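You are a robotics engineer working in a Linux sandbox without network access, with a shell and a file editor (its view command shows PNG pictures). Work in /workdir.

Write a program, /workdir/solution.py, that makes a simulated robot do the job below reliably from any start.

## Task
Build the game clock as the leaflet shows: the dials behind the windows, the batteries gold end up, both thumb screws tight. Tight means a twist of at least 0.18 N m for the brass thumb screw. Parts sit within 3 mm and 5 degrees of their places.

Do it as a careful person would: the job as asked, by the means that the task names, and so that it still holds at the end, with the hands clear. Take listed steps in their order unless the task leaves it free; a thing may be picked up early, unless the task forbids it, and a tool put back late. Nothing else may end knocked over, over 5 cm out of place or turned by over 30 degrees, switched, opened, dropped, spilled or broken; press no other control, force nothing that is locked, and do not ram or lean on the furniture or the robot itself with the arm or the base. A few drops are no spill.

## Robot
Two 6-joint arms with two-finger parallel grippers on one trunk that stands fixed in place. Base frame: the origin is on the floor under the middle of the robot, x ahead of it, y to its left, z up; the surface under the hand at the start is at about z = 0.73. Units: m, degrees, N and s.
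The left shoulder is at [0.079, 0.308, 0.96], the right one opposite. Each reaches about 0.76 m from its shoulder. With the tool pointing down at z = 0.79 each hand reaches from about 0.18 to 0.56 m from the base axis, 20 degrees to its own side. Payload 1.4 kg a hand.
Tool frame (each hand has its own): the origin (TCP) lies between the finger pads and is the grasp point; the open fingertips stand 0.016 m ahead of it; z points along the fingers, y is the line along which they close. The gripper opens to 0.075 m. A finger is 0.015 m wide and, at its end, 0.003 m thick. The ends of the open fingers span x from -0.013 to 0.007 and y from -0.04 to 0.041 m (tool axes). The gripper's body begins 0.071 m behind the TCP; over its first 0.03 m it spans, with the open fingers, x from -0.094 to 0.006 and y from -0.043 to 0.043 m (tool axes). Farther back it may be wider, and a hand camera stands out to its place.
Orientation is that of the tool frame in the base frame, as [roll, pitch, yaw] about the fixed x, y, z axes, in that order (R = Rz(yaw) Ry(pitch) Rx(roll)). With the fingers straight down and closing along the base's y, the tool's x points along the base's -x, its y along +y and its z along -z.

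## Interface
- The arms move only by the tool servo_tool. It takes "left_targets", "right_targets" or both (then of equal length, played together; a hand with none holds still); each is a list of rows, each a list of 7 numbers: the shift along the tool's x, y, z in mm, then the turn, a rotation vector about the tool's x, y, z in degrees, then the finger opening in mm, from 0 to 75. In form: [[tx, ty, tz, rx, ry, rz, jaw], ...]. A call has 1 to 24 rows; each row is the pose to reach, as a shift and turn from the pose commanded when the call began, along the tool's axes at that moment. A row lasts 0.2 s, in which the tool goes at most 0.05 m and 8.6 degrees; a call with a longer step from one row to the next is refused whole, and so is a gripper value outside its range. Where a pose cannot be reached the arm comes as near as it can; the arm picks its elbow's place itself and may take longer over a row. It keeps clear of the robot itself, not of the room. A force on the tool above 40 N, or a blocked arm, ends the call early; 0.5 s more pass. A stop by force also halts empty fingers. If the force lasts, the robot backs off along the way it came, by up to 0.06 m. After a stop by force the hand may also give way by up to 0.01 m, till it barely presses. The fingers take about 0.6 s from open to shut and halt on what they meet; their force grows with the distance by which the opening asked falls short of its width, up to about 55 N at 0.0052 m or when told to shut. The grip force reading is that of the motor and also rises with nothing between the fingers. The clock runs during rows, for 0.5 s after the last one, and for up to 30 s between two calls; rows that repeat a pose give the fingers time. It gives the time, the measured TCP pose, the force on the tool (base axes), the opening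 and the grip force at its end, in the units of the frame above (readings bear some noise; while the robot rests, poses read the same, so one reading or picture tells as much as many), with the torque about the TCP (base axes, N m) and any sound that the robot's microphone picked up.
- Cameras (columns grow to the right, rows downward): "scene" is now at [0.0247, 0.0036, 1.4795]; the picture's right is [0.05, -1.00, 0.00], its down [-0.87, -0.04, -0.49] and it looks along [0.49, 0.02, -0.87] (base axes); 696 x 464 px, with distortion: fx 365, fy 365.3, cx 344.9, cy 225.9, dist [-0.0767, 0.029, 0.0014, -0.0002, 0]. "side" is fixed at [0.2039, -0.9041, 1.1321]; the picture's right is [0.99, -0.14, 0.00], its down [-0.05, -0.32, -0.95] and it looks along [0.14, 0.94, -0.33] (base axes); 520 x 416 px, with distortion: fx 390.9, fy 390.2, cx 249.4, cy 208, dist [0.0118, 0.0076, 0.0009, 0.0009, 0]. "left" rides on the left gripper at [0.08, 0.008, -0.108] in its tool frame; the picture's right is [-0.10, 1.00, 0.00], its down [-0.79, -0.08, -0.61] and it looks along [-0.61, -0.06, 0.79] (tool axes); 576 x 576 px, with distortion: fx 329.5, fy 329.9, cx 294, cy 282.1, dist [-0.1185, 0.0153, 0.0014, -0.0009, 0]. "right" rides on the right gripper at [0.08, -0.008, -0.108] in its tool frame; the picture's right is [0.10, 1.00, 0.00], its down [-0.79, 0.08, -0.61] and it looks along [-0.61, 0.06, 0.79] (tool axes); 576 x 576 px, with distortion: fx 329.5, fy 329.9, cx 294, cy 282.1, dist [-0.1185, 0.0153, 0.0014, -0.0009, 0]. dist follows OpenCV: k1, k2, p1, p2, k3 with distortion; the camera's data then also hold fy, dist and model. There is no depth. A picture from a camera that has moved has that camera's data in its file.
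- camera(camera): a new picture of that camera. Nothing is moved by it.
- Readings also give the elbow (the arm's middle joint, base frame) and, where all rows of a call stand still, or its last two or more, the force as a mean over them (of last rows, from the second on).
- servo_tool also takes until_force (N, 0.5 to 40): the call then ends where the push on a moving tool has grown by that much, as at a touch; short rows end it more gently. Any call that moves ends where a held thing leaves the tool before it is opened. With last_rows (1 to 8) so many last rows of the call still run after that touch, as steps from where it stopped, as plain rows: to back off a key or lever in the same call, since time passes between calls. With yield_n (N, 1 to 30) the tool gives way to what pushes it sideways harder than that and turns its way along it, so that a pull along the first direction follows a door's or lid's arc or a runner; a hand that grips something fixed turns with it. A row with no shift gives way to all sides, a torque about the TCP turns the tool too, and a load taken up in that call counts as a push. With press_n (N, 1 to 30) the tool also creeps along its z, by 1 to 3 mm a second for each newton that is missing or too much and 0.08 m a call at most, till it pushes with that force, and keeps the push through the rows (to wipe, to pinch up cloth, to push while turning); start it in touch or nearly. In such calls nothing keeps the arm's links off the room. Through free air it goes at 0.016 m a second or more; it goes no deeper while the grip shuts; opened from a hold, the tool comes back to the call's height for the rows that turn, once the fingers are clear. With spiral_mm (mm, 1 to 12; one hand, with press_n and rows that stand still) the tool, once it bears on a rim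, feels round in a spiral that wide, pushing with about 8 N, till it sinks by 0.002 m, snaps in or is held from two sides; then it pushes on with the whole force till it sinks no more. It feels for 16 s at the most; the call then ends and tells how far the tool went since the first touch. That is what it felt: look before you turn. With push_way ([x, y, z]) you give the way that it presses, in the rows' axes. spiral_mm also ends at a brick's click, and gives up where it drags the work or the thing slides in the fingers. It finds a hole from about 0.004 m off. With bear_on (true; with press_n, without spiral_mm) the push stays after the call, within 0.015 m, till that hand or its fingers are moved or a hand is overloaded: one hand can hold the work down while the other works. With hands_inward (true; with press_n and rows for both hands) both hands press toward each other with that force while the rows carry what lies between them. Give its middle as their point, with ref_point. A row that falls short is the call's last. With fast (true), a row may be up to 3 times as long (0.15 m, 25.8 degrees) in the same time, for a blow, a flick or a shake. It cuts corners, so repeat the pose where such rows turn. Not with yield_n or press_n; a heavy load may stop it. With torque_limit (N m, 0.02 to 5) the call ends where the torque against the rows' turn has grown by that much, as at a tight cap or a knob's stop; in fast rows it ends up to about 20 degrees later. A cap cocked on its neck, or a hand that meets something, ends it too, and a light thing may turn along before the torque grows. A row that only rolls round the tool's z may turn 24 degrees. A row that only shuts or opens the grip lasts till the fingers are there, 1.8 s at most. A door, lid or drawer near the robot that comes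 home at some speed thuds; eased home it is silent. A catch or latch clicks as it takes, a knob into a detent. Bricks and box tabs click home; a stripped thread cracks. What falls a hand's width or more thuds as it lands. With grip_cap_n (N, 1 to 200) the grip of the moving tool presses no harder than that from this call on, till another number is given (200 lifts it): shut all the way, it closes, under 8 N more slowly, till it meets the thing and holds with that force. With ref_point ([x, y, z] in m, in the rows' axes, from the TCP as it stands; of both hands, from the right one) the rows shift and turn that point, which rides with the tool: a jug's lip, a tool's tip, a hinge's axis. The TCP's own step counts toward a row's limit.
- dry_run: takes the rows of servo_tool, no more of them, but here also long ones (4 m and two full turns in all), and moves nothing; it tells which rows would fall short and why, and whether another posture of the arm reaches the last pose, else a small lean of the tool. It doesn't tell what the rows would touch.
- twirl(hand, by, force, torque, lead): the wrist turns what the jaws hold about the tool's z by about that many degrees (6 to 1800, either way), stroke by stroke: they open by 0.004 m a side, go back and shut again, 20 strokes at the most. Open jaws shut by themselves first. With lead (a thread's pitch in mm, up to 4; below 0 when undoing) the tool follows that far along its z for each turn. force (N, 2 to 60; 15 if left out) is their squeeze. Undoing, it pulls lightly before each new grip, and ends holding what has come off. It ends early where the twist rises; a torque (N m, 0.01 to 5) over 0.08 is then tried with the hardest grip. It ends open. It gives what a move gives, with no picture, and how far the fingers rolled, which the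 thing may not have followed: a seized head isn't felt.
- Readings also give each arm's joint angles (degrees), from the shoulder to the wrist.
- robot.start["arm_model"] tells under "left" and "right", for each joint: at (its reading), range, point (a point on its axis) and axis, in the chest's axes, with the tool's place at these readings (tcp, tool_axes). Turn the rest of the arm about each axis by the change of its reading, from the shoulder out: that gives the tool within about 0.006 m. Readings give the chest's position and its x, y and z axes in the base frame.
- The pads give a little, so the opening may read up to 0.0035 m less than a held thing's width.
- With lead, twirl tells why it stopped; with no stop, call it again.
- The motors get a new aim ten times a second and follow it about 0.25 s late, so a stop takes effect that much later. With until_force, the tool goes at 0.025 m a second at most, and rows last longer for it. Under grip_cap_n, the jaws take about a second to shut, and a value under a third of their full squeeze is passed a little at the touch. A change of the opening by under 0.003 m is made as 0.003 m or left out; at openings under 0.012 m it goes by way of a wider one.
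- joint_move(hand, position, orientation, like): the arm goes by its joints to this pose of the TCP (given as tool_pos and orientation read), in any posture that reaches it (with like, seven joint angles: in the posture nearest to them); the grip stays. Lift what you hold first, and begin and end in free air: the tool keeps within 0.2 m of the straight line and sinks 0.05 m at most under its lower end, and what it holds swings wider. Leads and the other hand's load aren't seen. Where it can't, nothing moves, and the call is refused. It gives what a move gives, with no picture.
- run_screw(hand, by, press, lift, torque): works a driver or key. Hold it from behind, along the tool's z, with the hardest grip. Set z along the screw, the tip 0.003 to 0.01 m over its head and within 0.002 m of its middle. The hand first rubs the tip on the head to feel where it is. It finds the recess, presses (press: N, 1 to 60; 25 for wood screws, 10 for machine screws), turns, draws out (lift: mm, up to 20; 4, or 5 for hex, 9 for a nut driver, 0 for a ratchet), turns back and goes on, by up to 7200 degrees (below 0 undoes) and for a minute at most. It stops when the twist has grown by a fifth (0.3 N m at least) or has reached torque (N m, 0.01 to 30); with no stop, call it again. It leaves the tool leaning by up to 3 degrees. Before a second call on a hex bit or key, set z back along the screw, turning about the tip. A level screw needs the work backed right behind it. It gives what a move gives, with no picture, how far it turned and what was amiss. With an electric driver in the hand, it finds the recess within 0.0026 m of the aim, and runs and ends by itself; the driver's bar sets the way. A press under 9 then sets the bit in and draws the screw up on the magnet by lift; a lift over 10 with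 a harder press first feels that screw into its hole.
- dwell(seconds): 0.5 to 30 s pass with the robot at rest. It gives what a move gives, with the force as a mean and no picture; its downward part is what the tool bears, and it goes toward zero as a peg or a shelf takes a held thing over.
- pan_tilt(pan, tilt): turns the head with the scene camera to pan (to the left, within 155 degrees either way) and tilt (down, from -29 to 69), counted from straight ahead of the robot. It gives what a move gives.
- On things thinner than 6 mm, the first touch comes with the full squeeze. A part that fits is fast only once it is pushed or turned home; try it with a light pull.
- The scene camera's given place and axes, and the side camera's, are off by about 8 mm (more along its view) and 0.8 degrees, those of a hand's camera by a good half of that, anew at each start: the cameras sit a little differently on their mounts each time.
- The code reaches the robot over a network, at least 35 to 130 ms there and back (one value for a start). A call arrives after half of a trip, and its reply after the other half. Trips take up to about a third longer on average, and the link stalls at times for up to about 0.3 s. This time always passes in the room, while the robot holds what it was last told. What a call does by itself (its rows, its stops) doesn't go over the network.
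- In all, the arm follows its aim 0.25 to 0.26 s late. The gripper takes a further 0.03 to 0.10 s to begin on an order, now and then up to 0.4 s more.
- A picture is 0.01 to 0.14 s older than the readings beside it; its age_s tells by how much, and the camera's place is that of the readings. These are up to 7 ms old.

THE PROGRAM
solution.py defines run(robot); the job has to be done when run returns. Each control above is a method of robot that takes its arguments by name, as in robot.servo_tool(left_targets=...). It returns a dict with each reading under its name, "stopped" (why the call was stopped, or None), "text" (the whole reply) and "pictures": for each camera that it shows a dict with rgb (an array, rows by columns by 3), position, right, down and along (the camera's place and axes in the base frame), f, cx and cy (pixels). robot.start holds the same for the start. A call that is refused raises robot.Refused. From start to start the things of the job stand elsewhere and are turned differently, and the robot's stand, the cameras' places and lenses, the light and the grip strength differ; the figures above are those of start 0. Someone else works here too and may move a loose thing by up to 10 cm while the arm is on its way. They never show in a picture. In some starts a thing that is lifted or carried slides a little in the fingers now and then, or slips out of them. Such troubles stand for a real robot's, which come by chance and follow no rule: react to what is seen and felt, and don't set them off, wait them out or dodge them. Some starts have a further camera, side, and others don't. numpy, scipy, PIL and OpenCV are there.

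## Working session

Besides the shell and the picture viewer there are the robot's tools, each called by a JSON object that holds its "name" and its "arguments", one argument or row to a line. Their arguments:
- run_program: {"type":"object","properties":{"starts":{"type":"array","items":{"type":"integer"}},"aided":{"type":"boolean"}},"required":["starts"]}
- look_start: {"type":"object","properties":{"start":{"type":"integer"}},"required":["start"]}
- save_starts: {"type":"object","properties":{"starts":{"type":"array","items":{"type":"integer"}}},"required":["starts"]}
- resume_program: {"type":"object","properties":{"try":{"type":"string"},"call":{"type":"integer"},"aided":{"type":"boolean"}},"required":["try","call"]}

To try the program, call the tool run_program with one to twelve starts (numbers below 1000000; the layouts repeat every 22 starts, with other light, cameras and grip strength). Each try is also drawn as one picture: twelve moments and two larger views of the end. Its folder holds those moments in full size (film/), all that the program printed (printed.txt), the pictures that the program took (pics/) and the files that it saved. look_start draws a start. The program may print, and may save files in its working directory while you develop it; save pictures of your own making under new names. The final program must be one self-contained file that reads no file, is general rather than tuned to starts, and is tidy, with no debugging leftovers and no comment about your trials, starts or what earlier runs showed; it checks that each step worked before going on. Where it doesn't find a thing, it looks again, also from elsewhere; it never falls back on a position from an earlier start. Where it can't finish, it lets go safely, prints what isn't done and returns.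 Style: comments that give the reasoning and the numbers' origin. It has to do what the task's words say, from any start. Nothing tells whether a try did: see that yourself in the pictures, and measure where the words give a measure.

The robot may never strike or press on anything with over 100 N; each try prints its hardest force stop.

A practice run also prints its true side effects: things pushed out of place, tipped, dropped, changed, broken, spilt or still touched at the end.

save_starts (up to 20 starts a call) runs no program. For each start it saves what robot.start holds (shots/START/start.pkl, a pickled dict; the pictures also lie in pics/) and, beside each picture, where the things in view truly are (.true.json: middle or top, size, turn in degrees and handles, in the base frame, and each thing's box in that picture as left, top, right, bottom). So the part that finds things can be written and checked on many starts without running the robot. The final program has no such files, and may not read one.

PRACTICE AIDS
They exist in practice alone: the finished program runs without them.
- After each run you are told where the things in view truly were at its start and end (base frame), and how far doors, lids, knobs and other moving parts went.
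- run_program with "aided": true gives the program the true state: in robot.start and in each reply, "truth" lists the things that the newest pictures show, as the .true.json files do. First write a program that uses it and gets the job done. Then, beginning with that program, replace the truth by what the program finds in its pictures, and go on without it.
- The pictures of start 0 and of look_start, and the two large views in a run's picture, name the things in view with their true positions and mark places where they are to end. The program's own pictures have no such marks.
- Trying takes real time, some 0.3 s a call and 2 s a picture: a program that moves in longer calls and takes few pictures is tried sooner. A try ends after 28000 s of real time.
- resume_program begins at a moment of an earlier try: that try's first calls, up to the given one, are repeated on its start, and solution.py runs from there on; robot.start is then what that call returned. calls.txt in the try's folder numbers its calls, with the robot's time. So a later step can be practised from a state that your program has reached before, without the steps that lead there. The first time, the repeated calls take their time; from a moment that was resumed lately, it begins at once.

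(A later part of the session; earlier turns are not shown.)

```bash
cd /workdir; cat src/60_motion.py src/65_looking.py
```

```text
# ----------------------------------------------------------------------------- collisions

def shut_hand():
    """The hand as spheres (x, y, z, radius) in the tool frame, the fingers as points; and the
    side to which each moves when the hand opens."""
    points = []
    for z in np.array([16, 12, 8, 4, 0, -6, -12, -20, -28, -35, -46, -52, -62]) * MM:
        far, thick = finger(z)
        count = int((FINGER_NEAR - far) / (5 * MM if z > -0.015 else 10 * MM)) + 2
        points.append(grid(np.linspace(far, FINGER_NEAR, count), (-thick, -1e-6, 1e-6, thick), [z], [0]))
    # Body, motor, and the camera on its stalk; each a few mm larger than it is.
    body = grid(np.linspace(-82, -5, 5), np.linspace(-36, 36, 5), [-85], [17])
    rest = [(-44, 0, -110, 37), (-44, 0, -140, 37), (-44, 0, -166, 42), (-85, 0, -100, 17),
            (90, 0, -120, 25), (55, 0, -125, 18), (20, 0, -120, 20)]
    spheres = np.vstack(points + [body * MM, np.array(rest) * MM])
    return spheres[:, :3], spheres[:, 3], np.outer(np.sign(spheres[:, 1]) * (spheres[:, 3] == 0), Y)


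HAND, HAND_RADII, HAND_SIDES = shut_hand()


def hand_points(width):
    return HAND + np.multiply.outer(np.divide(width, 2), HAND_SIDES)


def arm_spheres(frames):
    """The motor that stands out from the wrist, then upper arm and forearm, as spheres:
    centres (..., n, 3) and radii."""
    joints = [F[..., :3, 3] for F in frames]
    share = np.linspace(0, 1, 6)[:, None]
    links = [joints[j][..., None, :] * (1 - share) + joints[j + 1][..., None, :] * share for j in (1, 2)]
    centres = np.concatenate([apply(frames[4], [(0.072, 0, 0)])] + links, -2)
    return centres, np.r_[0.042, np.tile(np.linspace(0.048, 0.056, 6), 2)]


def nearest(points, radii, scene, cap):
    """For each row of spheres (n, m, 3): its least distance from (shape, pose) pairs, up to cap."""
    least = np.full(len(points), cap)
    for shape, T in scene:
        rows, cols = np.nonzero(norm(points - apply(T, shape.middle)) < shape.radius + radii + cap)
        local = apply(inv(T), points[rows, cols])
        near = (np.abs(local - shape.middle) - (shape.high - shape.middle)).max(-1) < radii[cols] + cap
        np.minimum.at(least, rows[near], shape.distance(local[near]) - radii[cols[near]])
    return least


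# The slab that the arms stand on and their feet, as far out as dry_run finds the robot's body.
STAND = Shape([box("dark", (-300, 160), (-520, 520), (700, 905))]
              + both(lambda s: [rod("dark", 105, (905, 1000), (60, s * 300))]))


class Hand:
    """Moves one arm, and knows what is in its way."""
    # Friction holds each joint back by about this much; both ways are learnt as it moves.
    BAND = np.array([0.25, 0.8, 0.55, 0.5, 0.45, 0.35]) * DEG
    STIFFNESS = np.array([80, 80, 80, 30, 10, 10.0])  # N m / rad, from the sag under the case

    def __init__(self, robot, world, arm):
        self.robot, self.world, self.arm = robot, world, arm
        self.other = next(a for a in world.arms if a is not arm)
        self.lag = np.array([-self.BAND, self.BAND])
        self.jaw, self.load, self.home = arm.width, 0.0, arm.q.copy()
        self.span = 0.0  # the opening that was read when it gripped what it holds
        self.sync()

    def held(self):
        return next(iter(self.world.children(self.arm)), None)

    def lost_hold(self):
        """The fingers have closed further, to under half: what they held is gone."""
        return self.held() is not None and self.arm.width < self.span / 2

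    # -- what is in the way

    def spheres(self, arm, q, width, carried=None):
        frames = arm.frames(q)
        load = apply(carried[1], carried[0].body) if carried else np.zeros((0, 3))
        centres, radii = arm_spheres(frames)
        points = apply(frames[-1], hand_points(width)), apply(frames[-1], load), centres
        return np.concatenate(points, -2), np.r_[HAND_RADII, np.zeros(len(load)), radii]

    def clearance(self, q, width=None, carried=None, scene=None, cap=0.03, alone=False):
        """The least distance from the surroundings, up to cap, at each of the postures q.

        carried: (shape, pose in the tool) of what the hand holds. scene: (shape, pose) pairs.
        alone: as if the other arm were parked.
        """
        world = self.world
        if scene is None:
            scene = world.obstacles()
        points, radii = self.spheres(self.arm, q, self.jaw if width is None else width, carried)
        height = points[..., 2] - TABLE - radii
        aside = np.maximum(world.ground.at(world.ground.free, points) - radii, height - 0.3)
        walls = world.ground.at(world.ground.room, points) - radii
        # The fingertips may come as near to the table as a low part needs them to.
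        least = np.minimum(np.min([height + 3 * MM * (radii == 0), aside, walls], (0, 2)),
                           nearest(points, radii, scene, cap))
        least = np.minimum(least, nearest(points[:, :-12:3], radii[:-12:3], [(STAND, np.eye(4))], cap))
        if not alone:
            theirs, sizes = self.spheres(self.other, self.other.q, self.other.width)
            # Every fifth point will do, with 15 mm to spare.
            a, b = (np.flatnonzero((r > 0) | (np.arange(len(r)) % 5 == 0)) for r in (radii, sizes))
            apart = norm(points[:, a, None] - theirs[b]) - radii[a, None] - sizes[b] - 0.015
            least = np.minimum(least, apart.min((1, 2)))
        return np.where(room(q) > 0, least, -1)

    def burden(self):
        thing = self.held()
        return thing and (thing.shape, thing.local)

    # -- moving

    def take(self, reply):
        """Takes in the readings of a reply."""
        for arm in self.world.arms:
            before = arm.q
            arm.read(reply)
            self.world.moved(arm, norm(arm.q - before))
        self.reply = reply
        self.log("read", reply)  # DEV

    def sync(self):
        """Commands the pose that is read. Rows count from the command, which is never told."""
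        # Close to its own body the robot refuses; a posture a little nearer to home will do.
        for share in (0, 0.05, 0.15, 0.4):
            self.aim, self.push = self.arm.q + share * (self.home - self.arm.q), np.zeros(6)
            T = chain(self.arm.base, self.aim)[-1]
            angles = Rotation.from_matrix(T[:3, :3]).as_euler("xyz", degrees=True)
            try:
                return self.take(self.robot.joint_move(hand=self.arm.name, position=T[:3, 3].tolist(),
                                                       orientation=angles.tolist()))
            except self.robot.Refused:
                continue
        raise Trouble(f"the {self.arm.name} arm is stuck")

    def send(self, aims, **options):
        """Commands these joint angles in turn, a row each, as poses of the tool."""
        rows = [self.aim]
        for aim in aims:
            step = gap(*chain(self.arm.base, np.array([rows[-1], aim]))[-1])
            count = int(max(norm(step[:3]) / 0.04, norm(step[3:]) / (7.5 * DEG))) + 1
            rows += list(np.linspace(rows[-1], aim, count + 1)[1:])
        for first in range(0, len(rows) - 1, 24):
            part = np.array(rows[first:first + 25])
            poses = chain(self.arm.base, part)[-1]
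            targets = np.c_[gap(poses[0], poses[1:]) / np.repeat((MM, DEG), 3),
                            np.full(len(part) - 1, min(self.jaw / MM, 75))]
            self.aim = part[-1]
            try:
                self.take(self.robot.servo_tool(**{self.arm.name + "_targets": targets.tolist()}, **options))
                reason = self.reply["stopped"] or "out of reach" * ("out of reach" in self.reply["text"])
            except self.robot.Refused as refusal:
                reason = str(refusal)
            if reason:
                self.sync()
                raise Stopped(f"the {self.arm.name} arm was stopped: {reason}")

    def follow(self, path, free=True, **options):
        """Takes the motors along a path, aiming ahead by friction's lag and the load's sag.

        Returns how far the joints ended short. In free air the lags are corrected by that.
        """
        path, pushes, last = np.array(path), [], self.arm.q
        if room(path).min() < -DEG:
            raise Trouble(f"a move is out of the {self.arm.name} arm's reach")
        for q in path:
            self.push = np.clip(self.push + (q - last) / (0.1 * DEG), -1, 1)
            pushes.append(self.push)
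            last = q
        frames = chain(self.arm.base, path)
        sag = levers(frames, frames[-1][:, :3, 3], -Z * self.load) / self.STIFFNESS
        aims = path - sag + self.lag.mean(0) + np.array(pushes) * np.diff(self.lag, axis=0) / 2
        self.send(list(aims) + [aims[-1]], **options)
        short = path[-1] - self.arm.q
        self.arm.side = np.where(np.abs(self.push) > 0.99, self.push, self.arm.side)
        if free:
            self.learn(short)
        self.log("follow", path[-1], self.aim, self.push, self.arm.q, self.load, free)  # DEV
        return short

    def learn(self, short, gain=0.35):
        self.lag += gain * np.clip(short, -DEG, DEG) * (np.outer((-1, 1), self.push) > 0.99)

    def grip(self, width, **options):
        """Opens or shuts the fingers; the arm keeps its aim."""
        if abs(width - self.jaw) > 0.5 * MM:
            self.jaw = width
            self.send([self.aim] * 3, **options)

    def straight(self, start, end, step=4 * MM):
        """Motor angles along a straight line of the tool, between two true poses."""
        way = gap(start, end)
        count = int(max(norm(way[:3]) / step, norm(way[3:]) / (step * 5))) + 1
        return self.arm.angles(start @ nudge(np.outer(np.arange(1, count + 1) / count, way)), self.arm.side)

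    def glide(self, end, step=6 * MM, free=True):
        """Moves the tool straight to a true pose."""
        return self.follow(self.straight(self.arm.tool(), end, step), free)

    def raised(self, q, lift):
        """A posture with the hand about so much higher: straight up if possible, else by
        leaning the upper arm back, which always is."""
        T = self.arm.tool(q)
        inward = unit((self.arm.base[:3, 3] - T[:3, 3]) * (1, 1, 0))
        for slant in (0, 0.5, 1):
            higher = self.arm.angles(shifted(T, lift * (Z + slant * inward)))
            if room(higher) > 2 * DEG:
                return higher
        return q - np.eye(6)[1] * lift / norm((T[:3, 3] - self.arm.base[:3, 3])[:2])

    def route(self, start, goal, carried=None, scene=None, alone=False, width=None):
        """Corner postures of a free way between two postures, or None.

        The way has to keep 25 mm clear, except near its ends, where it may begin as tight as
        the ends themselves. If it can, it also passes above the tallest part (0.11 m), since
        someone may have moved one.
        """
        ends = self.clearance(np.array([start, goal]), width, carried, scene, alone=alone)
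        tips = self.arm.tool(np.array([start, goal]))[:, :3, 3]
        known = {}

        def clear(a, b, floor):
            q = np.linspace(a, b, int(np.abs(b - a).max() / (2.5 * DEG)) + 3)
            away = self.arm.tool(q)[:, None, :3, 3] - tips
            if ((away[..., 2] < 0.8 * norm(away[..., :2]) - 0.02).all(1) & (away[:, 0, 2] + tips[0, 2] < floor)).any():
                return False
            if (key := a.tobytes() + b.tobytes()) not in known:
                need = np.minimum((np.minimum(ends, 0.01) + 0.2 * norm(away)).min(1), 0.025) - 2 * MM
                known[key] = (self.clearance(q, width, carried, scene, alone=alone) > need).all()
            return known[key]

        lifts = (0, 0.04, 0.09, 0.14, 0.2)
        ups, downs = ([self.raised(q, lift) if lift else q for lift in lifts] for q in (start, goal))
        for floor in (TABLE + 0.13, 0):
            for i, j in sorted(np.ndindex(5, 5), key=lambda ij: sum(ij) + 0.1 * max(ij)):
                corners = [start, ups[i], downs[j], goal]
                if all(clear(*corners[k:k + 2], floor) for k in (1, 0, 2)):
                    return corners[1 + (i == 0):3] + [goal] * (j > 0)
        return None

    def travel(self, goal):
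        """Goes to a posture by a free way, easing into each corner."""
        if room(goal) < 0:
            raise Trouble(f"a place is out of the {self.arm.name} arm's reach")
        corners = self.route(self.arm.q, goal, self.burden())
        if corners is None:
            raise Trouble(f"the {self.arm.name} arm finds no free way")
        path = [self.arm.q]
        for corner in corners:
            poses = self.arm.tool(np.linspace(path[-1], corner, 9))
            steps = gap(poses[:-1], poses[1:])
            pace = 0.6 if self.load > 3 else 1
            count = int(max(norm(steps[:, :3]).sum() / 0.03, norm(steps[:, 3:]).sum() / (6 * DEG)) / pace) + 3
            ease = np.interp(np.arange(1, count + 1), np.arange(count + 1), np.r_[0, np.cumsum(
                np.minimum(np.minimum(np.arange(1, count + 1), np.arange(count, 0, -1)), 3))])
            path += list(path[-1] + np.outer(ease / ease[-1], corner - path[-1]))
        if np.abs(self.follow(path[1:])).max() > 4 * DEG:
            self.sync()
            raise Trouble(f"the {self.arm.name} arm did not get where it was sent")

    def rise(self, lift):
        """Backs off upward, as the hand came."""
        self.follow(np.linspace(self.arm.q, self.raised(self.arm.q, lift), int(lift / 0.01) + 2)[1:], free=False)

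    def park(self):
        """Takes the arm out of the way: drawn in, high, and as far to its side as there is room."""
        rests = np.array([(np.sign(self.arm.base[1, 3]) * aside, -15, 5, -10, 0, 0)
                          for aside in (45, 30, 15, 0)]) * DEG
        rest = rests[np.argmax(self.clearance(rests, carried=self.burden(), alone=True) > 0.025)]
        if np.abs(self.arm.q - rest).max() > 5 * DEG:
            self.travel(rest)

    def look(self):
        picture = self.robot.camera(camera=self.arm.name)["pictures"][self.arm.name]
        self.log("look", picture)  # DEV
        return self.world.digest(self.arm, picture)

    def log(self, *a):  # DEV
        pass  # DEV
# -------------------------------------------------------------------------------- looking

class Scout:
    """Chooses where to look from, out of a pool of postures whose camera faces downward."""

    def __init__(self, world, hands):
        self.world, self.hands, self.pool = world, hands, {}
        for hand in hands:
            # Swing, shoulder, elbow, the hand's pitch, its lean and its roll.
            q = world.rng.uniform((-100, -25, -65, -70, -50, -112), (100, 85, 60, 30, 50, 112), (20000, 6)) * DEG
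            q[:, 3] -= q[:, 1] + q[:, 2]
            T = hand.arm.tool(q)
            x, y, z = T[:, :3, 3].T
            self.pool[hand] = q[(room(q) > 5 * DEG) & (x > 0.15) & (z > TABLE + 0.06) & (z < TABLE + 0.42) &
                                (np.hypot(x - hand.arm.base[0, 3], y - hand.arm.base[1, 3]) > 0.18) &
                                ((T @ hand.arm.eye())[:, 2, 2] < -0.3)]
        ground = world.ground
        cells = ground.points.reshape(*ground.SIZE, 3)[::3, ::3]
        self.spots = cells[(ground.reach[::3, ::3] < 0.85) & (cells[..., 0] > 0.1)] + 0.015 * Z
        self.covered = np.zeros(len(self.spots))

    def postures(self, hand):
        """Those of the pool that keep wrist and camera off the walls."""
        ground, q = self.world.ground, self.pool[hand]
        frames = hand.arm.frames(q)
        points = np.stack([frames[3], frames[-1], frames[-1] @ hand.arm.eye()])[..., :3, 3]
        return q[ground.at(ground.room, points).min(0) > 0.08]

    def quality(self, hand, q, points, scene=None):
        """How well points show from postures: 1 from 0.3 m straight above, 0 if not at all."""
        arm = hand.arm
        cameras = arm.tool(q) @ arm.eye()
        seen = apply(inv(cameras), points)
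        shows = ~lookup(cv2.dilate(arm.mask(hand.jaw, 15).astype(np.uint8), np.ones((41, 41))) > 0,
                        arm.lens.project(seen))
        for camera, rays, clear in zip(cameras, seen, shows) if scene else ():
            rays = rays[clear]
            depth = cast([(shape, inv(camera) @ T) for shape, T in scene], rays / rays[:, 2:])[0]
            clear[clear] = depth > rays[:, 2]
        distance = norm(seen)
        steep = np.clip((cameras[:, None, 2, 3] - points[:, 2]) / distance * 1.4, 0, 1)
        return shows * steep * 0.3 / np.maximum(distance, 0.15)

    def go(self, hand, q, scores, floor, clearance=0.025):
        """Takes a hand to the best of these postures that it can get to. Returns that one."""
        order = np.argsort(-scores)[:40]
        order = order[scores[order] > 0]
        if not len(order):
            return None
        low = hand.spheres(hand.arm, q[order], hand.jaw)
        fine = (low[0][..., 2] - low[1]).min(1) > TABLE + floor
        fine &= hand.clearance(q[order], carried=hand.burden()) > clearance
        for i in order[fine][:4]:
            if hand.route(hand.arm.q, q[i], hand.burden()):
                hand.travel(q[i])
                return q[i]
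        return None

    def forget(self, point, radius):
        """Takes the table round a point as not yet seen."""
        self.covered[norm((self.spots - point)[:, :2]) < radius] = 0

    def sweep(self, hand, worth=1.0):
        """Takes the picture that shows the most of the table not yet seen. Returns its gain."""
        world, ground = self.world, self.world.ground
        beyond = (ground.at(ground.inside, self.spots) < 0) * ground.at(ground.strange, self.spots)
        # Where no table shows and no part is known, there is something to be made out.
        riddle = (ground.at(ground.apart, self.spots) < 0.01) & (ground.at(ground.inside, self.spots) > 0.02) & \
            (ground.at(ground.reach, self.spots) < 0.72)
        want = worth * (0.25 ** (self.covered + beyond) + 2 * riddle * 0.6 ** self.covered)
        q = world.rng.permutation(self.postures(hand))[:1000]
        # Until all is known, the hand stays well above the tallest part.
        q = q[hand.arm.tool(q)[:, 2, 3] > TABLE + 0.19]
        effort = 1 + 0.1 * np.abs(q - hand.arm.q).max(1)
        q = q[np.argsort(-(np.minimum(self.quality(hand, q, self.spots), 1) ** 2 @ want) / effort)[:40]]
        tall = [(t.shape, t.pose()) for t in world.named("case", "movement")]
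        gains = np.minimum(self.quality(hand, q, self.spots, tall), 1) ** 2
        if self.go(hand, q, gains @ want / (1 + 0.1 * np.abs(q - hand.arm.q).max(1)), 0.16) is None:
            return 0
        hand.look()
        gain = np.minimum(self.quality(hand, hand.arm.q[None], self.spots, tall)[0], 1) ** 2
        self.covered += gain
        return gain @ want

    def inspect(self, hand, thing, distance=0.2, rate=None):
        """Looks at a thing from near by, from another side than the last time if possible."""
        world, arm = self.world, hand.arm
        points = apply(thing.pose(), thing.shape.skin[::len(thing.shape.skin) // 25])
        q = self.postures(hand)
        way = (arm.tool(q) @ arm.eye())[:, :3, 3] - thing.middle()
        near = np.exp(-(np.log(norm(way) / (distance + 0.6 * thing.shape.radius)) / 0.45) ** 2)
        near *= rate(unit(way)) if rate else np.clip(
            angle_between(way, arm.camera()[:3, 3] - thing.middle()) / (35 * DEG), 0.3, 1) * unit(way)[:, 2] ** 0.5
        order = np.argsort(-np.nan_to_num(near) * (self.quality(hand, q, points[::4]) > 0).mean(1) ** 3)[:40]
        others = [(t.shape, t.pose()) for t in world.things if t is not thing and t.kind != "pane"]
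        share = (self.quality(hand, q[order], points, others) > 0).mean(1)
        scores = near[order] * share ** 3 * (share > 0.5) / (1 + 0.1 * np.abs(q[order] - arm.q).max(1))
        if self.go(hand, q[order], scores, 0.03) is None:
            return False
        hand.look()
        return thing.seen == world.pictures
```

```bash
cd /workdir; cat src/70_grips.py src/75_planning.py
```

```text
# ------------------------------------------------------------------------ grips and seats

# Where each kind may be pinched: a point on it (mm), the line of closing, the width there (mm)
# and what speaks against that place. The later ones serve when a part has fallen over.
PINCHES = {
    "case": [((0, 0, 86), X, 12, 0), ((0, 33, 97), Y, 6, 1), ((0, -33, 97), Y, 6, 1)],
    "pane": [((x, 0, 79), Y, 3, abs(x) / 100) for x in (-74, -40, 0, 40, 74)],
    "movement": [((0, 10, 70.5), X, 13.8, 0), ((0, 10, 70.5), Y, 9.8, 0.3), ((0, 0, 54), Y, 29.6, 1),
                 ((-22, 0, 54), Y, 29.6, 1), ((22, 0, 54), Y, 29.6, 1), ((0, 0, 32), X, 64, 2)],
    "battery": [((0, 0, 44), Y, 13.6, 0), ((0, 0, 25), Y, 13.6, 1)],
    "rocker": [((x, 0, z), line, width, abs(x) / 60) for x in (-36, -18, 18, 36)
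               for z, line, width in ((5, Y, 12.2), (4, Z, 8))],
    "top": [((0, 0, 19), Y, 13, 0), ((0, 0, 19), X, 34, 0.3)],
    "black plunger": [((0, 0, 34), Y, 23.8, 0)],
    "white plunger": [((0, 0, 34), Y, 23.8, 0)],
    "screw": [((0, 0, 26), Y, 23.6, 0)],
}
PAD = 12 * MM  # the point of the tool's z, 4 mm behind the fingertips, that goes to a pinch
WIDE, NARROW = 16 * MM, 7 * MM  # how much wider than the part the fingers come and leave


class Grips:
    """All grips of a kind: the tool's pose on the part, the width, and a cost; and the pose and
    the opening with which the tool comes to it.

    The pane often stands too far out for fingers that are square to it. Fingers that come
    askew turn it, with its light holder, as they shut; 30 degrees would be out of place.
    """

    def __init__(self, kind):
        rows = []
        skews = np.array([0, -11, 11, -22, 22] if kind == "pane" else [0]) * DEG
        for point, line, width, cost in PINCHES[kind]:
            point, width = np.array(point) * MM, width * MM
            # A round part looks the same from the other side, so one side will do for it.
            for y in (line,) if kind in ROUND else (line, -line):
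                z = -Z if line is not Z else Y
                for tilt, back, skew in grid(np.arange(-18, 18) * 10 * DEG, np.array([0, 2.5]) * MM, skews):
                    T = pose(np.c_[np.cross(y, z), y, z] @ about(Y, tilt)) @ pose(p=-(PAD + back) * Z)
                    rows.append((shifted(T, point), width, cost + back / (5 * MM) + abs(skew) / (7 * DEG),
                                 pose(about(Z, skew), point) @ T, width + WIDE + 0.04 * abs(skew)))
        tool, width, cost, approach, opening = map(np.array, zip(*rows))
        free = np.min([nearest(apply(T, hand_points(w)), HAND_RADII, [(SHAPES[kind], np.eye(4))], 2 * MM)
                       for T, w in ((tool, width + NARROW), (approach, opening))], 0) > MM
        self.tool, self.width, self.cost, self.approach, self.opening = (
            a[free] for a in (tool, width, cost, approach, opening))


def workable(tools):
    """Grips that can come and go straight up: closing about level, fingers not level."""
    return (np.abs(tools[..., 2, 1]) < 0.4) & (tools[..., 2, 2] < -0.3)


class Seat:
    """A part's place in the case, and heights of its foot on the way there (mm): inside, where
    it can only slide on down; mouth, where it meets the tight opening; over, clear of all."""

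    def __init__(self, kind, x, y, z, inside, mouth, over):
        self.kind, self.local, self.thing = kind, pose(p=np.array([x, y, z]) * MM), None
        self.inside, self.mouth, self.over = ((height - z) * MM for height in (inside, mouth, over))
        self.poses = alike(kind, self.local)
        self.drop = self.cost = None
        self.twist = 0.0  # of a screw, as measured (N m)

    def misfit(self, case, thing):
        """How far a thing is from this seat: shift and turn in the case's axes."""
        return gap(self.local, like(self.kind, inv(case.pose()) @ thing.pose(), self.local))

    def prepare(self, grips, scene):
        """How far above the seat each grip has to let go, so that the fingers clear the scene."""
        tools = self.poses[:, None] @ grips.tool
        widths = np.broadcast_to(grips.width + NARROW, tools.shape[:2])
        self.drop = np.full(tools.shape[:2], np.inf)
        left = workable(tools) & (np.abs(tools[..., 2, 1]) < 0.01)
        for drop in np.linspace(0, self.inside, int(self.inside / (3 * MM)) + 2):
            points = apply(shifted(tools[left], drop * Z), hand_points(widths[left]))
            free = nearest(points, HAND_RADII, scene, 3 * MM) > 2 * MM
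            self.drop[left] = np.where(free, drop, np.inf)
            left[left] = ~free
        self.cost = self.drop / 0.03 + (angle_between(tools[..., :3, 2], -Z) / (45 * DEG)) ** 2


def seats(grips):
    """The leaflet's steps 2 to 6. Seen from the windows, -x is on the left."""
    steps = [Seat("pane", 0, -28, 12, 50, 104, 112),
             *both(lambda s: [Seat("movement", s * 43, -10, 16, 40, 74, 112)]),
             Seat("rocker", 0, 0, 92, 97.5, 102, 112),
             *both(lambda s: [Seat("battery", s * 43, 19.3, 46, 67, 74, 112)]),
             Seat("top", 0, 0, 98, 101, 104, 116),
             Seat("black plunger", -43, 0, 100, 108, 118.7, 134),
             Seat("white plunger", 43, 0, 100, 108, 118.7, 134),
             *both(lambda s: [Seat("screw", s * 95, 0, 101.5, 105, 110.4, 122)])]
    for i, seat in enumerate(steps):
        seat.prepare(grips[seat.kind], [(SHAPES["case"], np.eye(4))] + [(SHAPES[s.kind], s.local) for s in steps[:i]])
    return steps
# ------------------------------------------------------------------------------- planning
# Costs are sums of small numbers, 1 for a mild drawback; what can't be done costs infinity.

RISE = 0.04  # how far the hand comes straight down on a part, and lifts it
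STROKE_GAP = 10 * MM  # how much wider than a screw's head the fingers go back round it
STOPOVER = 4  # the cost of putting a part down to grip it anew
# The upright hand round the head of a screw that stands in the case, every 15 degrees of roll.
TWIRLS = pose(about(Z, np.arange(24) * 15 * DEG) @ FLANGE[:3, :3], 0.137 * Z)


def cheapest(costs):
    return np.unravel_index(np.argmin(costs), costs.shape)


class Move:
    """One carrying of a thing: the hand, its grip, and the thing's poses as they suit that grip.

    end: the number of the goal that it goes to, or None for a stopover.
    """

    def __init__(self, hand, grips, grip, start, goal, end):
        self.hand, self.grip, self.start, self.goal, self.end = hand, grip, start, goal, end
        self.tool, self.width = grips.tool[grip], grips.width[grip]
        self.approach, self.opening = grips.approach[grip], grips.opening[grip]


class Planner:
    """Chooses hands, grips and places. Its tables of costs run over (pose, hand, grip)."""

    def __init__(self, world, hands):
        self.world, self.hands = world, hands
        self.grips = {kind: Grips(kind) for kind in PINCHES}
        self.seats = seats(self.grips)

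    def strain(self, tools, low=0, high=RISE):
        """The cost of each hand's posture (last axis) on the straight way up from tool poses."""
        ends = np.array([shifted(tools, np.multiply.outer(rise, Z)) for rise in (low, high)])
        costs = []
        for hand in self.hands:
            q = solve(hand.arm.base, ends) - hand.arm.errors[0]
            spare = room(q).min(0)
            cost = 1.5 * np.clip(1 - spare / (20 * DEG), 0, 1) ** 2
            cost += np.clip(np.abs(q[0, ..., 4]) / (40 * DEG) - 1, 0, 2)
            costs.append(np.where(spare > 4 * DEG, cost, np.inf))
        # The wrist has to stay off the slab that the arms stand on.
        wrist = apply(ends[0], inv(FLANGE)[:3, 3])
        slab = np.where((wrist[..., 0] < 0.21) & (wrist[..., 2] < 0.96), np.inf, 0)
        return np.stack(costs, -1) + slab[..., None]

    def stances(self, tools, width, scene, low=0, high=RISE, cost=0):
        """The costs of tools (pose, grip) that are open so wide, among the things of a scene."""
        low, width, cost = (np.broadcast_to(a, tools.shape[:2]) for a in (low, width, cost))
        cost = cost + 3 * np.abs(tools[..., 2, 1])
        costs = np.full((*tools.shape[:2], 2), np.inf)
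        some = workable(tools) & np.isfinite(cost)
        costs[some] = cost[some, None] + self.strain(tools[some], low[some], high)
        for hand, table in zip(self.hands, np.moveaxis(costs, -1, 0)):
            for share in (0, 0.5, 1):
                some = np.isfinite(table)
                if some.any():
                    rise = low[some] + share * (high - low[some])
                    q = hand.arm.angles(shifted(tools[some], np.outer(rise, Z)))
                    clear = hand.clearance(q, width[some], scene=scene, cap=0.012, alone=True)
                    table[some] += np.where(clear > 3 * MM, 0.7 * (1 - clear / 0.012) ** 2, np.inf)
        return np.swapaxes(costs, 1, 2)

    def picks(self, thing, T, ghosts=()):
        """The poses that are like T, and the costs of the grips on a thing that lies so."""
        world, grips, poses = self.world, self.grips[thing.kind], alike(thing.kind, T)
        tools = poses[:, None] @ grips.approach
        cost = np.zeros(tools.shape[:2])
        for failure in thing.failures:
            cost += 3 * (norm(tools - failure).sum(-1) < 0.8)
        inside = [(t.shape, T @ t.local) for t in world.children(thing)]
        costs = self.stances(tools, grips.opening, world.obstacles(thing) + inside + list(ghosts), cost=cost)
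        if thing.kind == "pane" and thing.parent:
            # The holder needs room to turn with the pane.
            v, g = np.nonzero(np.isfinite(costs).any(1) & (grips.opening > grips.width + WIDE + MM))
            turned = tools[v, g] @ inv(poses[v] @ grips.tool[g]) @ thing.parent.pose()
            points = self.outline("pane holder", turned)
            tight = nearest(points, np.zeros(points.shape[1]), world.obstacles(thing.parent), 0.01) < 3 * MM
            costs[v[tight], :, g[tight]] += 20
        return poses, costs

    def holding(self, thing):
        """The same for a thing that is in a hand: only the grip that it has is possible."""
        grips = self.grips[thing.kind]
        off = gap(inv(thing.local), grips.tool)
        costs = np.full((1, 2, len(off)), np.inf)
        costs[0, self.world.arms.index(thing.parent),
              np.argmin(norm(off[:, :3]) + 0.05 * norm(off[:, 3:]) + 1e-4 * grips.cost)] = 0
        return thing.pose()[None], costs

    def puts(self, thing, seat, T):
        """The same for a seat, with the case at pose T."""
        grips, poses = self.grips[seat.kind], T @ seat.poses
        scene = self.world.obstacles(self.world.case, thing)
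        return poses, self.stances(poses[:, None] @ grips.tool, grips.width + NARROW, scene,
                                   seat.drop, seat.over, seat.cost)

    def places(self, yaws):
        """Poses on a 2 cm grid on the table, where it is known and within reach."""
        ground, every = self.world.ground, np.s_[::2, ::2]
        fine = (ground.inside > 0.02) & (ground.apart > 0) & (ground.reach < 0.56) & (ground.reach > 0.18)
        spots = pose(p=ground.points.reshape(*ground.SIZE, 3)[every][fine[every]])
        return (spots[:, None] @ pose(about(Z, np.arange(yaws) * 2 * np.pi / yaws))).reshape(-1, 4, 4)

    def outline(self, kind, poses):
        body = SHAPES[kind].body
        return apply(poses, body[::len(body) // 120 + 1])

    def elbow_room(self, kind, poses, scene, cap):
        """How far a kind at these poses stays from other things, the unknown and the table's edge."""
        ground, points = self.world.ground, self.outline(kind, poses)
        known = np.minimum(ground.at(ground.inside, points) + 0.01, ground.at(ground.apart, points) + 0.02)
        return np.minimum(known.min(1), nearest(points, np.zeros(points.shape[1]), scene, cap))

    def stopovers(self, thing, scene):
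        """Poses on the table in which a thing could be left: the poses, rough costs of the
        grips there, and a fee for each."""
        kind, grips, found = thing.kind, self.grips[thing.kind], []
        for n, rest in enumerate(RESTING[kind]):
            upright = kind in ROUND and abs(rest[2, 2]) > 0.99
            places = self.world.rng.permutation(self.places(1 if upright else 12))[:1500]
            free = self.elbow_room(kind, places @ rest, scene, 0.05)
            order = np.argsort(-free, kind="stable")[:120 if n else 400]
            order = order[free[order] > 0.015]
            tools = alike(kind, rest)[:, None] @ grips.tool
            some = workable(tools)
            widths = np.broadcast_to(grips.opening, some.shape)[some]
            some[some] = (apply(tools[some], hand_points(widths))[..., 2] - HAND_RADII).min(1) > 0
            costs = np.full((len(grips.tool), len(order), 2), np.inf)
            np.minimum.at(costs, np.nonzero(some)[1], self.strain(places[order] @ tools[some][:, None]))
            found.append((places[order] @ rest, np.moveaxis(costs, 0, -1),
                          STOPOVER + (n > 0) + 30 * (0.05 - free[order])))
        return map(np.concatenate, zip(*found))

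    def plan(self, thing, goals, puts, ghosts=(), aside=False):
        """The cost of bringing a thing to one of the goals, and the next Move on that way.

        aside: that move has to be to a stopover, clear of the ghosts (things still to come).
        """
        grips = self.grips[thing.kind]
        starts, picks = self.holding(thing) if thing.root() else self.picks(thing, thing.pose())
        take, onward = picks.min(0) + grips.cost, puts.min(0)

        def move(goals, puts, final):
            end, h, g = cheapest(take + puts)
            return Move(self.hands[h], grips, g, starts[picks[:, h, g].argmin()], goals[end], end if final else None)

        best = np.inf if aside else (take + onward).min(), move(goals, puts, True)
        # The pane could not be taken up again from the table.
        if best[0] < STOPOVER + 2 or thing.kind == "pane" and not aside:
            return best
        poses, rough, fees = self.stopovers(thing, self.world.obstacles(thing) + list(ghosts))
        if not len(poses):
            return best
        # What the rest of the way costs with each grip, and from each stopover.
        for _ in range(3):
            rest = fees + (rough + grips.cost + onward).min((1, 2))
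            onward = np.minimum(onward, (rough + rest[:, None, None]).min(0))
        total = (take + rough).min((1, 2)) + rest
        for i in np.argsort(total)[:12]:
            if total[i] < best[0] - 0.5:
                stops, there = self.picks(thing, poses[i], ghosts)
                cost = (take + there).min() + fees[i] + (there + grips.cost + onward).min()
                if cost < best[0]:
                    best = cost, move(stops, there, False)
        return best

    def twirls(self, sites, seat):
        """The cost of turning a screw with the case at these sites, as (site, roll, hand); the
        wrist needs 30 degrees to either side of that roll."""
        costs = self.strain(sites[:, None] @ pose(p=seat.local[:3, 3] * (1, 1, 0)) @ TWIRLS, -0.01, 0.03)
        return np.max([np.roll(costs, k, 1) for k in range(-2, 3)], 0)

    def stroke(self, screw):
        """The best way to turn a screw that stands in the case: the hand, its grip, and the
        screw's poses (in the case) from the beginning of a stroke to its end."""
        grips, case = self.grips["screw"], self.world.case
        poses = pose(about(Z, -np.arange(24) * 15 * DEG), screw.local[:3, 3])
        costs = self.stances(case.pose() @ poses[:, None] @ grips.tool, grips.width + STROKE_GAP,
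                             self.world.obstacles(screw), -3 * MM, 0.025, 3 * grips.cost)
        costs += (angle_between(grips.tool[:, :3, 2], -Z) / (20 * DEG)) ** 2
        # From 30 to 150 degrees a stroke; short strokes take long.
        lengths = range(3, 12)
        runs = np.array([np.mean([np.roll(costs, -k, 0) for k in range(n)], 0) + 10 / (n - 1) for n in lengths])
        n, first, h, g = cheapest(runs)
        if not np.isfinite(runs.min()):
            raise Trouble("no hand can get at a screw to turn it", case)
        return self.hands[h], grips.tool[g], np.roll(poses, -first, 0)[:lengths[n]]

    def site(self, case, todo, loose):
        """Where the case is best put for the seats still to do, of which the first must be
        possible there. Returns that pose and the loose parts in the way; None if it stays."""
        world, ground = self.world, self.world.ground
        sites = np.concatenate([case.pose()[None], self.places(24)])
        cost = sum(np.minimum(self.twirls(sites, seat).min((1, 2)), 12) for seat in self.seats[-2:])
        order = np.r_[0, 1 + np.argsort(cost[1:] + world.rng.uniform(0, 6, len(sites) - 1))[:4000]]
        sites, cost = sites[order], cost[order]
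        fixed = world.obstacles(case, *[t for t in loose if t.kind != "pane"])
        fee = np.where(self.elbow_room("case", sites, fixed, 0.02) > 0.012, 2.0, np.inf)
        points = self.outline("case", sites)
        cost += 20 * np.maximum(0.1 - ground.at(ground.free, points).min(1), 0)
        # A part close beside the case is hard to get at, and one closer still has to go first.
        apart = np.array([nearest(points, np.zeros(points.shape[1]), [(t.shape, t.pose())], 0.06) for t in loose])
        fee += np.where(apart < 0.02, STOPOVER + 1, 1.5 - 25 * apart).sum(0)
        fee[0] = 0
        order = np.r_[0, 1 + np.argsort((cost + fee)[1:] + world.rng.uniform(0, 4, len(sites) - 1))[:250]]
        sites, cost, apart = sites[order], (cost + fee)[order], apart[:, order]

        def take(thing):
            return (self.picks(thing, thing.pose())[1].min(0) + self.grips[thing.kind].cost).T

        def way(there, takes, detour):
            return np.minimum((there + takes).min((1, 2)), there.min((1, 2)) + detour)

        grips = self.grips["case"]
        cost[1:] += way(self.strain(sites[1:, None] @ grips.tool), take(case), STOPOVER + 3)
        takes = {thing: take(thing) for thing in loose}
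        for n, seat in enumerate(todo):
            v, g = np.nonzero(np.isfinite(seat.cost) & (np.arange(len(seat.poses)) % (1 + (seat.kind in ROUND)) == 0)[:, None])
            there = self.strain(sites[:, None] @ seat.poses[v] @ self.grips[seat.kind].tool[g], seat.drop[v, g], seat.over)
            there += seat.cost[v, g, None]
            ways = [way(there, takes[t][g], np.inf if t.kind == "pane" else STOPOVER + 3)
                    for t in loose if t.kind == seat.kind]
            if ways:
                cost += np.minimum(np.mean(ways, 0), 14 if n else 1000)
        best = cost.argmin()
        self.dev = sites, cost  # DEV
        return (sites[best], [t for t, d in zip(loose, apart) if d[best] < 0.02]) if best else None
```

```bash
cd /workdir; cat src/80_handling.py
```

```text
# ------------------------------------------------------------------------------- handling

# Weights in N, from how far the arm sags under them.
WEIGHTS = {"case": 7.0, "top": 1.0, "movement": 0.6, "pane": 0.5}


class Carry:
    """Carries out one Move: takes the thing up, and sets it down or into its seat."""

    def __init__(self, world, move, thing):
        self.world, self.move, self.thing, self.hand, self.arm = world, move, thing, move.hand, move.hand.arm

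    def pads(self):
        return self.arm.tool() @ pose(p=PAD * Z)

    def shown(self, thing):
        return thing in self.world.things and thing.seen == self.world.pictures

    def grip(self, rise=0.0):
        return shifted(like(self.thing.kind, self.thing.pose(), self.move.start) @ self.move.approach, rise * Z)

    def approach(self):
        """Comes down on the thing in stages. Each picture shows whether it is still there, and
        the nearer ones where it is to a fraction of a millimetre."""
        hand, thing = self.hand, self.thing
        hand.grip(self.move.opening)
        planned, sightings = self.grip(), []
        for stage in range(3):
            if stage == 0:
                high = hand.raised(self.arm.angles(self.grip(RISE)), 0.07)
                if hand.clearance(high[None])[0] < 0.01:
                    continue
                hand.travel(high)
            elif stage == 1:
                hand.travel(self.arm.angles(self.grip(RISE)))
            else:
                hand.glide(self.grip(0.012))
            belief = thing.belief
            hand.look()
            sightings.append(stage > 0 and self.shown(thing))
            change = gap(planned, self.grip())
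            say("  look", stage, self.shown(thing), thing.hidden, change)  # DEV
            if thing not in self.world.things or thing.belief < belief:
                raise Trouble(f"the {thing.kind} is not where it was", thing)
            if norm(change[:3]) > 8 * MM or norm(change[3:]) > 8 * DEG:
                raise Trouble(f"the {thing.kind} lies otherwise than it seemed")
        if not any(sightings):
            raise Trouble(f"the {thing.kind} can't be made out from above it", thing)

    def pick(self):
        world, hand, thing, move = self.world, self.hand, self.thing, self.move
        self.approach()
        # The joints stick, so the hand lands a millimetre or two off; by much more if it meets something.
        for tolerance in (2 * MM, 2.5 * MM, 3.5 * MM):
            hand.glide(self.grip(), 3 * MM, free=False)
            miss = gap(self.grip(), self.arm.tool())
            say("  miss", miss)  # DEV
            if norm(miss[:3]) < tolerance:
                break
            hand.glide(self.grip(0.012))
        else:
            raise Trouble(f"the hand does not get down to the {thing.kind}", thing)
        hand.grip(0)
        say("  width %.1f of %.1f, %.0f N" % (self.arm.width / MM, move.width / MM, hand.reply[self.arm.name + "_grip_force"]))  # DEV
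        # The pads give by up to 3.5 mm.
        if not max(move.width - 4 * MM, move.width / 3) < self.arm.width < move.width + 2.5 * MM:
            hand.grip(move.opening)
            world.unsettle(thing, spread((3, 3, 0.1), (0.1, 0.1, 5)))
            raise Trouble(f"the fingers did not close on the {thing.kind} as they should", thing)
        # The pads centre the thing and turn it flat to them; along them it stays as it was.
        pads, ideal = self.pads(), self.arm.tool() @ inv(move.tool)
        stood = like(thing.kind, thing.pose(), move.start)
        off = gap(pads, stood @ move.approach @ inv(move.tool) @ inv(ideal) @ pads) * (1, 0, 1, 0, 1, 0)
        held = pads @ nudge(off) @ inv(pads) @ ideal
        if thing.kind == "pane":
            world.sought.discard("pane")
            world.reset(thing.parent, held @ inv(stood) @ thing.parent.pose(), spread((3, 3, 0.2), (0.2, 0.2, 3)))
        world.reset(thing, held, spread((1, 0.3, 1), (0.7, 1.5, 0.7)), self.arm, pads)
        thing.play = world.doubt(thing, spread((3, 0.1, 3), (0.3, 7, 0.3)), pads)
        hand.span = self.arm.width
        self.weigh(sum(WEIGHTS.get(t.kind, 0.2) for t in [thing] + world.children(thing)))
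        hand.glide(shifted(self.arm.tool(), RISE * Z), 4 * MM)
        self.check_hold()

    def weigh(self, load):
        """The links bend unseen under a load, by about 0.4 degrees under the case."""
        self.world.moved(self.arm, abs(load - self.hand.load) * 8 * DEG)
        self.hand.load = load

    def check_hold(self):
        """Looks at the thing in the fingers, where it may have slid. Tells whether it showed."""
        if self.hand.lost_hold():
            raise Trouble(f"the {self.thing.kind} slipped out of the fingers")
        self.world.unsettle(self.thing, spread((0.4, 0.03, 0.4), (0.05, 0.5, 0.05)), self.pads())
        before = self.thing.local  # DEV
        self.hand.look()
        say("  hold", self.shown(self.thing), self.thing.hidden, "case", self.shown(self.world.case), gap(before, self.thing.local))  # DEV
        return self.shown(self.thing)

    def aim(self, T):
        """The tool's pose that brings the thing to pose T."""
        return T @ inv(like(self.thing.kind, self.thing.local, inv(self.move.tool)))

    def let_go(self, parent, rise):
        hand = self.hand
        self.weigh(0)
        self.world.attach(self.thing, parent)
        hand.grip(self.move.width + NARROW)
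        hand.glide(shifted(self.arm.tool(), rise * Z), 4 * MM, free=False)

    def put(self):
        """Sets the thing down on the table, and opens only when the table bears it."""
        world, hand, thing, goal = self.world, self.hand, self.thing, self.move.goal
        hand.travel(self.arm.angles(self.aim(shifted(goal, RISE * Z))))
        self.check_hold()
        others = world.obstacles()
        if nearest(apply(goal, thing.shape.body)[None], np.zeros(len(thing.shape.body)), others, 0.01)[0] < 2 * MM:
            raise Trouble(f"the place for the {thing.kind} is no longer free")
        hand.glide(self.aim(shifted(goal, 0.01 * Z)))
        hand.glide(self.aim(shifted(goal, -3 * MM * Z)), 2 * MM, free=False)
        if hand.load > 1:
            self.weigh(0)
            hand.glide(self.aim(shifted(goal, -3 * MM * Z)), free=False)
        say("  down", gap(self.aim(goal), self.arm.tool()))  # DEV
        if thing.pose()[2, 3] > goal[2, 3] + 7 * MM:
            raise Trouble(f"something is under the {thing.kind}")
        self.let_go(None, RISE)
        world.reset(thing, goal, spread((3, 3, 0.2), (0.3, 0.3, 4)))
        thing.failures.clear()
        hand.look()
        say("  put", self.shown(thing), gap(goal, thing.pose()))  # DEV

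    def insert(self, seat):
        """Puts the thing into its seat, and lets go once it is in."""
        world, hand, thing, case = self.world, self.hand, self.thing, self.world.case
        local, drop = seat.poses[self.move.end], seat.drop[self.move.end, self.move.grip]

        def aim(height, aside=np.zeros(3)):
            return self.aim(case.pose() @ shifted(local @ pose(about(Z, aside[2])), (*aside[:2], height)))

        sightings, planned = [], aim(0)
        for stage in range(2):
            if stage:
                hand.glide(aim(seat.mouth + 5 * MM))
            else:
                hand.travel(self.arm.angles(aim(seat.over + 8 * MM * (seat.kind != "pane"))))
            belief = case.belief
            self.check_hold()
            sightings.append(self.shown(case))
            if case.belief < belief or stage and not any(sightings):
                raise Trouble("the case is not where it was", case)
            change = gap(planned, aim(0))
            if norm(change[:3]) > 12 * MM or norm(change[3:]) > 8 * DEG:
                raise Trouble(f"the case has moved, or the {thing.kind} in the fingers")
            if not stage and norm(seat.misfit(case, thing)[:2]) > 3 * MM:
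                hand.glide(aim(seat.over))
        self.peck(seat, aim, drop)
        self.let_go(case, seat.over - drop)
        world.reset(thing, case.pose() @ seat.local, spread((0.5, 0.5, 1), 0.7), case)
        thing.play, seat.thing = world.doubt(thing, spread((3, 3, 5), 5)), thing

    def peck(self, seat, aim, drop):
        """Works the thing down to the height at which it may be let go.

        Each stroke aims 8 mm past where the thing was held up, which presses with about 3 N.
        If it does not get on, it is lifted and tried again: where it landed tells how to aim
        better, and after a few tries the aim wanders outward, in case the pictures misled.
        """
        hand, level, stalls, bias = self.hand, seat.mouth, 0, np.zeros(3)
        way, reach = [], 8 * MM
        for count in range(40):
            wander = max(stalls - 3, 0) ** 0.5 * np.array(
                [0.5 * MM * np.cos(2.4 * stalls), 0.5 * MM * np.sin(2.4 * stalls), 0.15 * DEG * np.sin(stalls)])
            start = aim(level + 4 * MM, wander + bias) if stalls else self.arm.tool()
            way.append(hand.straight(start, aim(max(level - reach, drop - 3 * MM), wander + bias), 2.5 * MM))
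            hand.follow(np.vstack(way), free=False)
            now = seat.misfit(self.world.case, self.thing)
            say("  peck", count, "mouth %.1f drop %.1f" % (seat.mouth / MM, drop / MM), now)  # DEV
            if hand.lost_hold():
                break
            if now[2] < drop + 1.5 * MM or stalls >= 2 and now[2] < seat.inside:
                return
            if now[2] < level - 3.5 * MM:
                # It has gone in, so this is where the opening is.
                way, reach, level, stalls = [], 16 * MM, now[2], 0
                bias[:2] += wander[:2]
                continue
            bias[:2] -= 0.4 * np.clip(now[:2] - wander[:2], -3 * MM, 3 * MM)
            if stalls % 4 == 1:
                self.check_hold()
            way, reach, level, stalls = [], 8 * MM, seat.misfit(self.world.case, self.thing)[2], stalls + 1
            way.append(hand.straight(self.arm.tool(), shifted(self.arm.tool(), 5 * MM * Z)))
        hand.glide(shifted(self.arm.tool(), (seat.over - now[2]) * Z), free=False)
        raise Trouble(f"the {self.thing.kind} does not go in", self.world.case)


class Twirl:
    """Runs a thumb screw down with the fingers, stroke by stroke, and tightens it."""
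    PITCH, TRAVEL = 1.0 * MM, 6.3 * MM  # from where it stands on its thread, to the top's face
    NEEDED, AIM = 0.18, 0.25  # N m; the readings scatter by 0.04

    def __init__(self, world, seat, hand, tool, poses):
        self.world, self.seat, self.screw, self.hand, self.arm = world, seat, seat.thing, hand, hand.arm
        # 2 mm deeper than a pinch, so that the pads cover the whole rim.
        self.tool, self.first, self.span = shifted(tool, -2 * MM * Z), poses[0, :3, :3], (len(poses) - 1) * 15 * DEG
        self.opening = 23.6 * MM + STROKE_GAP
        self.idle = [0.07]  # torques read while the screw ran freely: mostly the wrist's own friction

    def aim(self, angle, rise=0.0):
        """The tool's pose so far into a stroke. The screw turns clockwise, seen from above."""
        foot = (*self.seat.local[:2, 3], self.screw.local[2, 3] + rise)
        return self.world.case.pose() @ pose(about(Z, -np.asarray(angle)) @ self.first, foot) @ self.tool

    def roll(self, start, end, rise=0.0, **options):
        angles = np.linspace(start, end, int(abs(end - start) / (6.5 * DEG)) + 2)[1:]
        self.hand.follow(self.arm.angles(self.aim(angles, rise)), free=self.hand.jaw > 0, **options)
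        return self.hand.reply[self.arm.name + "_ft_torque"][2]

    def look(self):
        case, belief = self.world.case, self.world.case.belief
        before = case.pose()
        self.world.unsettle(case, spread((0.4, 0.4, 0), (0, 0, 0.2)))
        self.hand.look()
        say("  screw", self.screw.seen == self.world.pictures, case.seen == self.world.pictures, self.seat.misfit(case, self.screw))  # DEV
        if case.belief < belief or norm(gap(before, case.pose())[:3]) > 0.01:
            raise Trouble("the case is not where it was", case)

    def firm_up(self):
        """Turns on in steps of 3 degrees, reading the twist. Returns what it surely reached."""
        twists = [0, 0]
        for angle in np.arange(3 * DEG, min(self.span, 45 * DEG), 3 * DEG):
            twists.append(self.roll(angle - 3 * DEG, angle) - np.median(self.idle))
            if min(twists[-2:]) > self.AIM:
                break
        say("  twists", np.round(twists, 2), np.median(self.idle))  # DEV
        return np.minimum(twists[1:], twists[:-1]).max(), angle

    def run(self):
        hand, seat, screw = self.hand, self.seat, self.screw
        hand.grip(self.opening)
        hand.travel(self.arm.angles(self.aim(0, 0.025)))
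        self.look()
        hand.glide(self.aim(0, 0.012))
        self.look()
        hand.glide(self.aim(0), 3 * MM, free=False)
        lowest, turned, firm = seat.local[2, 3] - self.TRAVEL, 0, 0
        # Half as many turns again as it takes.
        while turned < 1.5 * 2 * np.pi * self.TRAVEL / self.PITCH and firm < 4:
            hand.grip(0)
            if self.arm.width < 19 * MM:
                hand.grip(self.opening)
                raise Trouble("the fingers missed a screw's head", screw)
            if firm:
                twist, angle = self.firm_up()
                seat.twist = max(seat.twist, twist)
                firm = 4 if twist > self.AIM else firm + 1 if twist > 0.1 else 0
            else:
                try:
                    torque, angle = self.roll(0, self.span, -MM, torque_limit=0.2), self.span
                    firm = int(torque > np.median(self.idle) + 0.12)
                    self.idle += [torque] * (not firm)
                except Stopped as stop:
                    say("  ", stop)  # DEV
                    firm, angle = 1, norm(gap(self.aim(0), self.arm.tool())[3:])
            screw.local[2, 3] = max(screw.local[2, 3] - self.PITCH * angle / (2 * np.pi), lowest)
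            hand.grip(self.opening)
            if firm < 4:
                self.roll(angle, 0)
            if firm or (turned + angle) // (2 * np.pi) > turned // (2 * np.pi):
                self.world.unsettle(screw, spread((0, 0, 1), 0))
                self.look()
            turned += angle
        say("  turned %.0f" % (turned / DEG))  # DEV
        hand.glide(shifted(self.arm.tool(), 0.025 * Z), 4 * MM, free=False)
        self.look()
        if seat.twist < self.NEEDED:
            raise Trouble("a screw does not get tight", screw)
```

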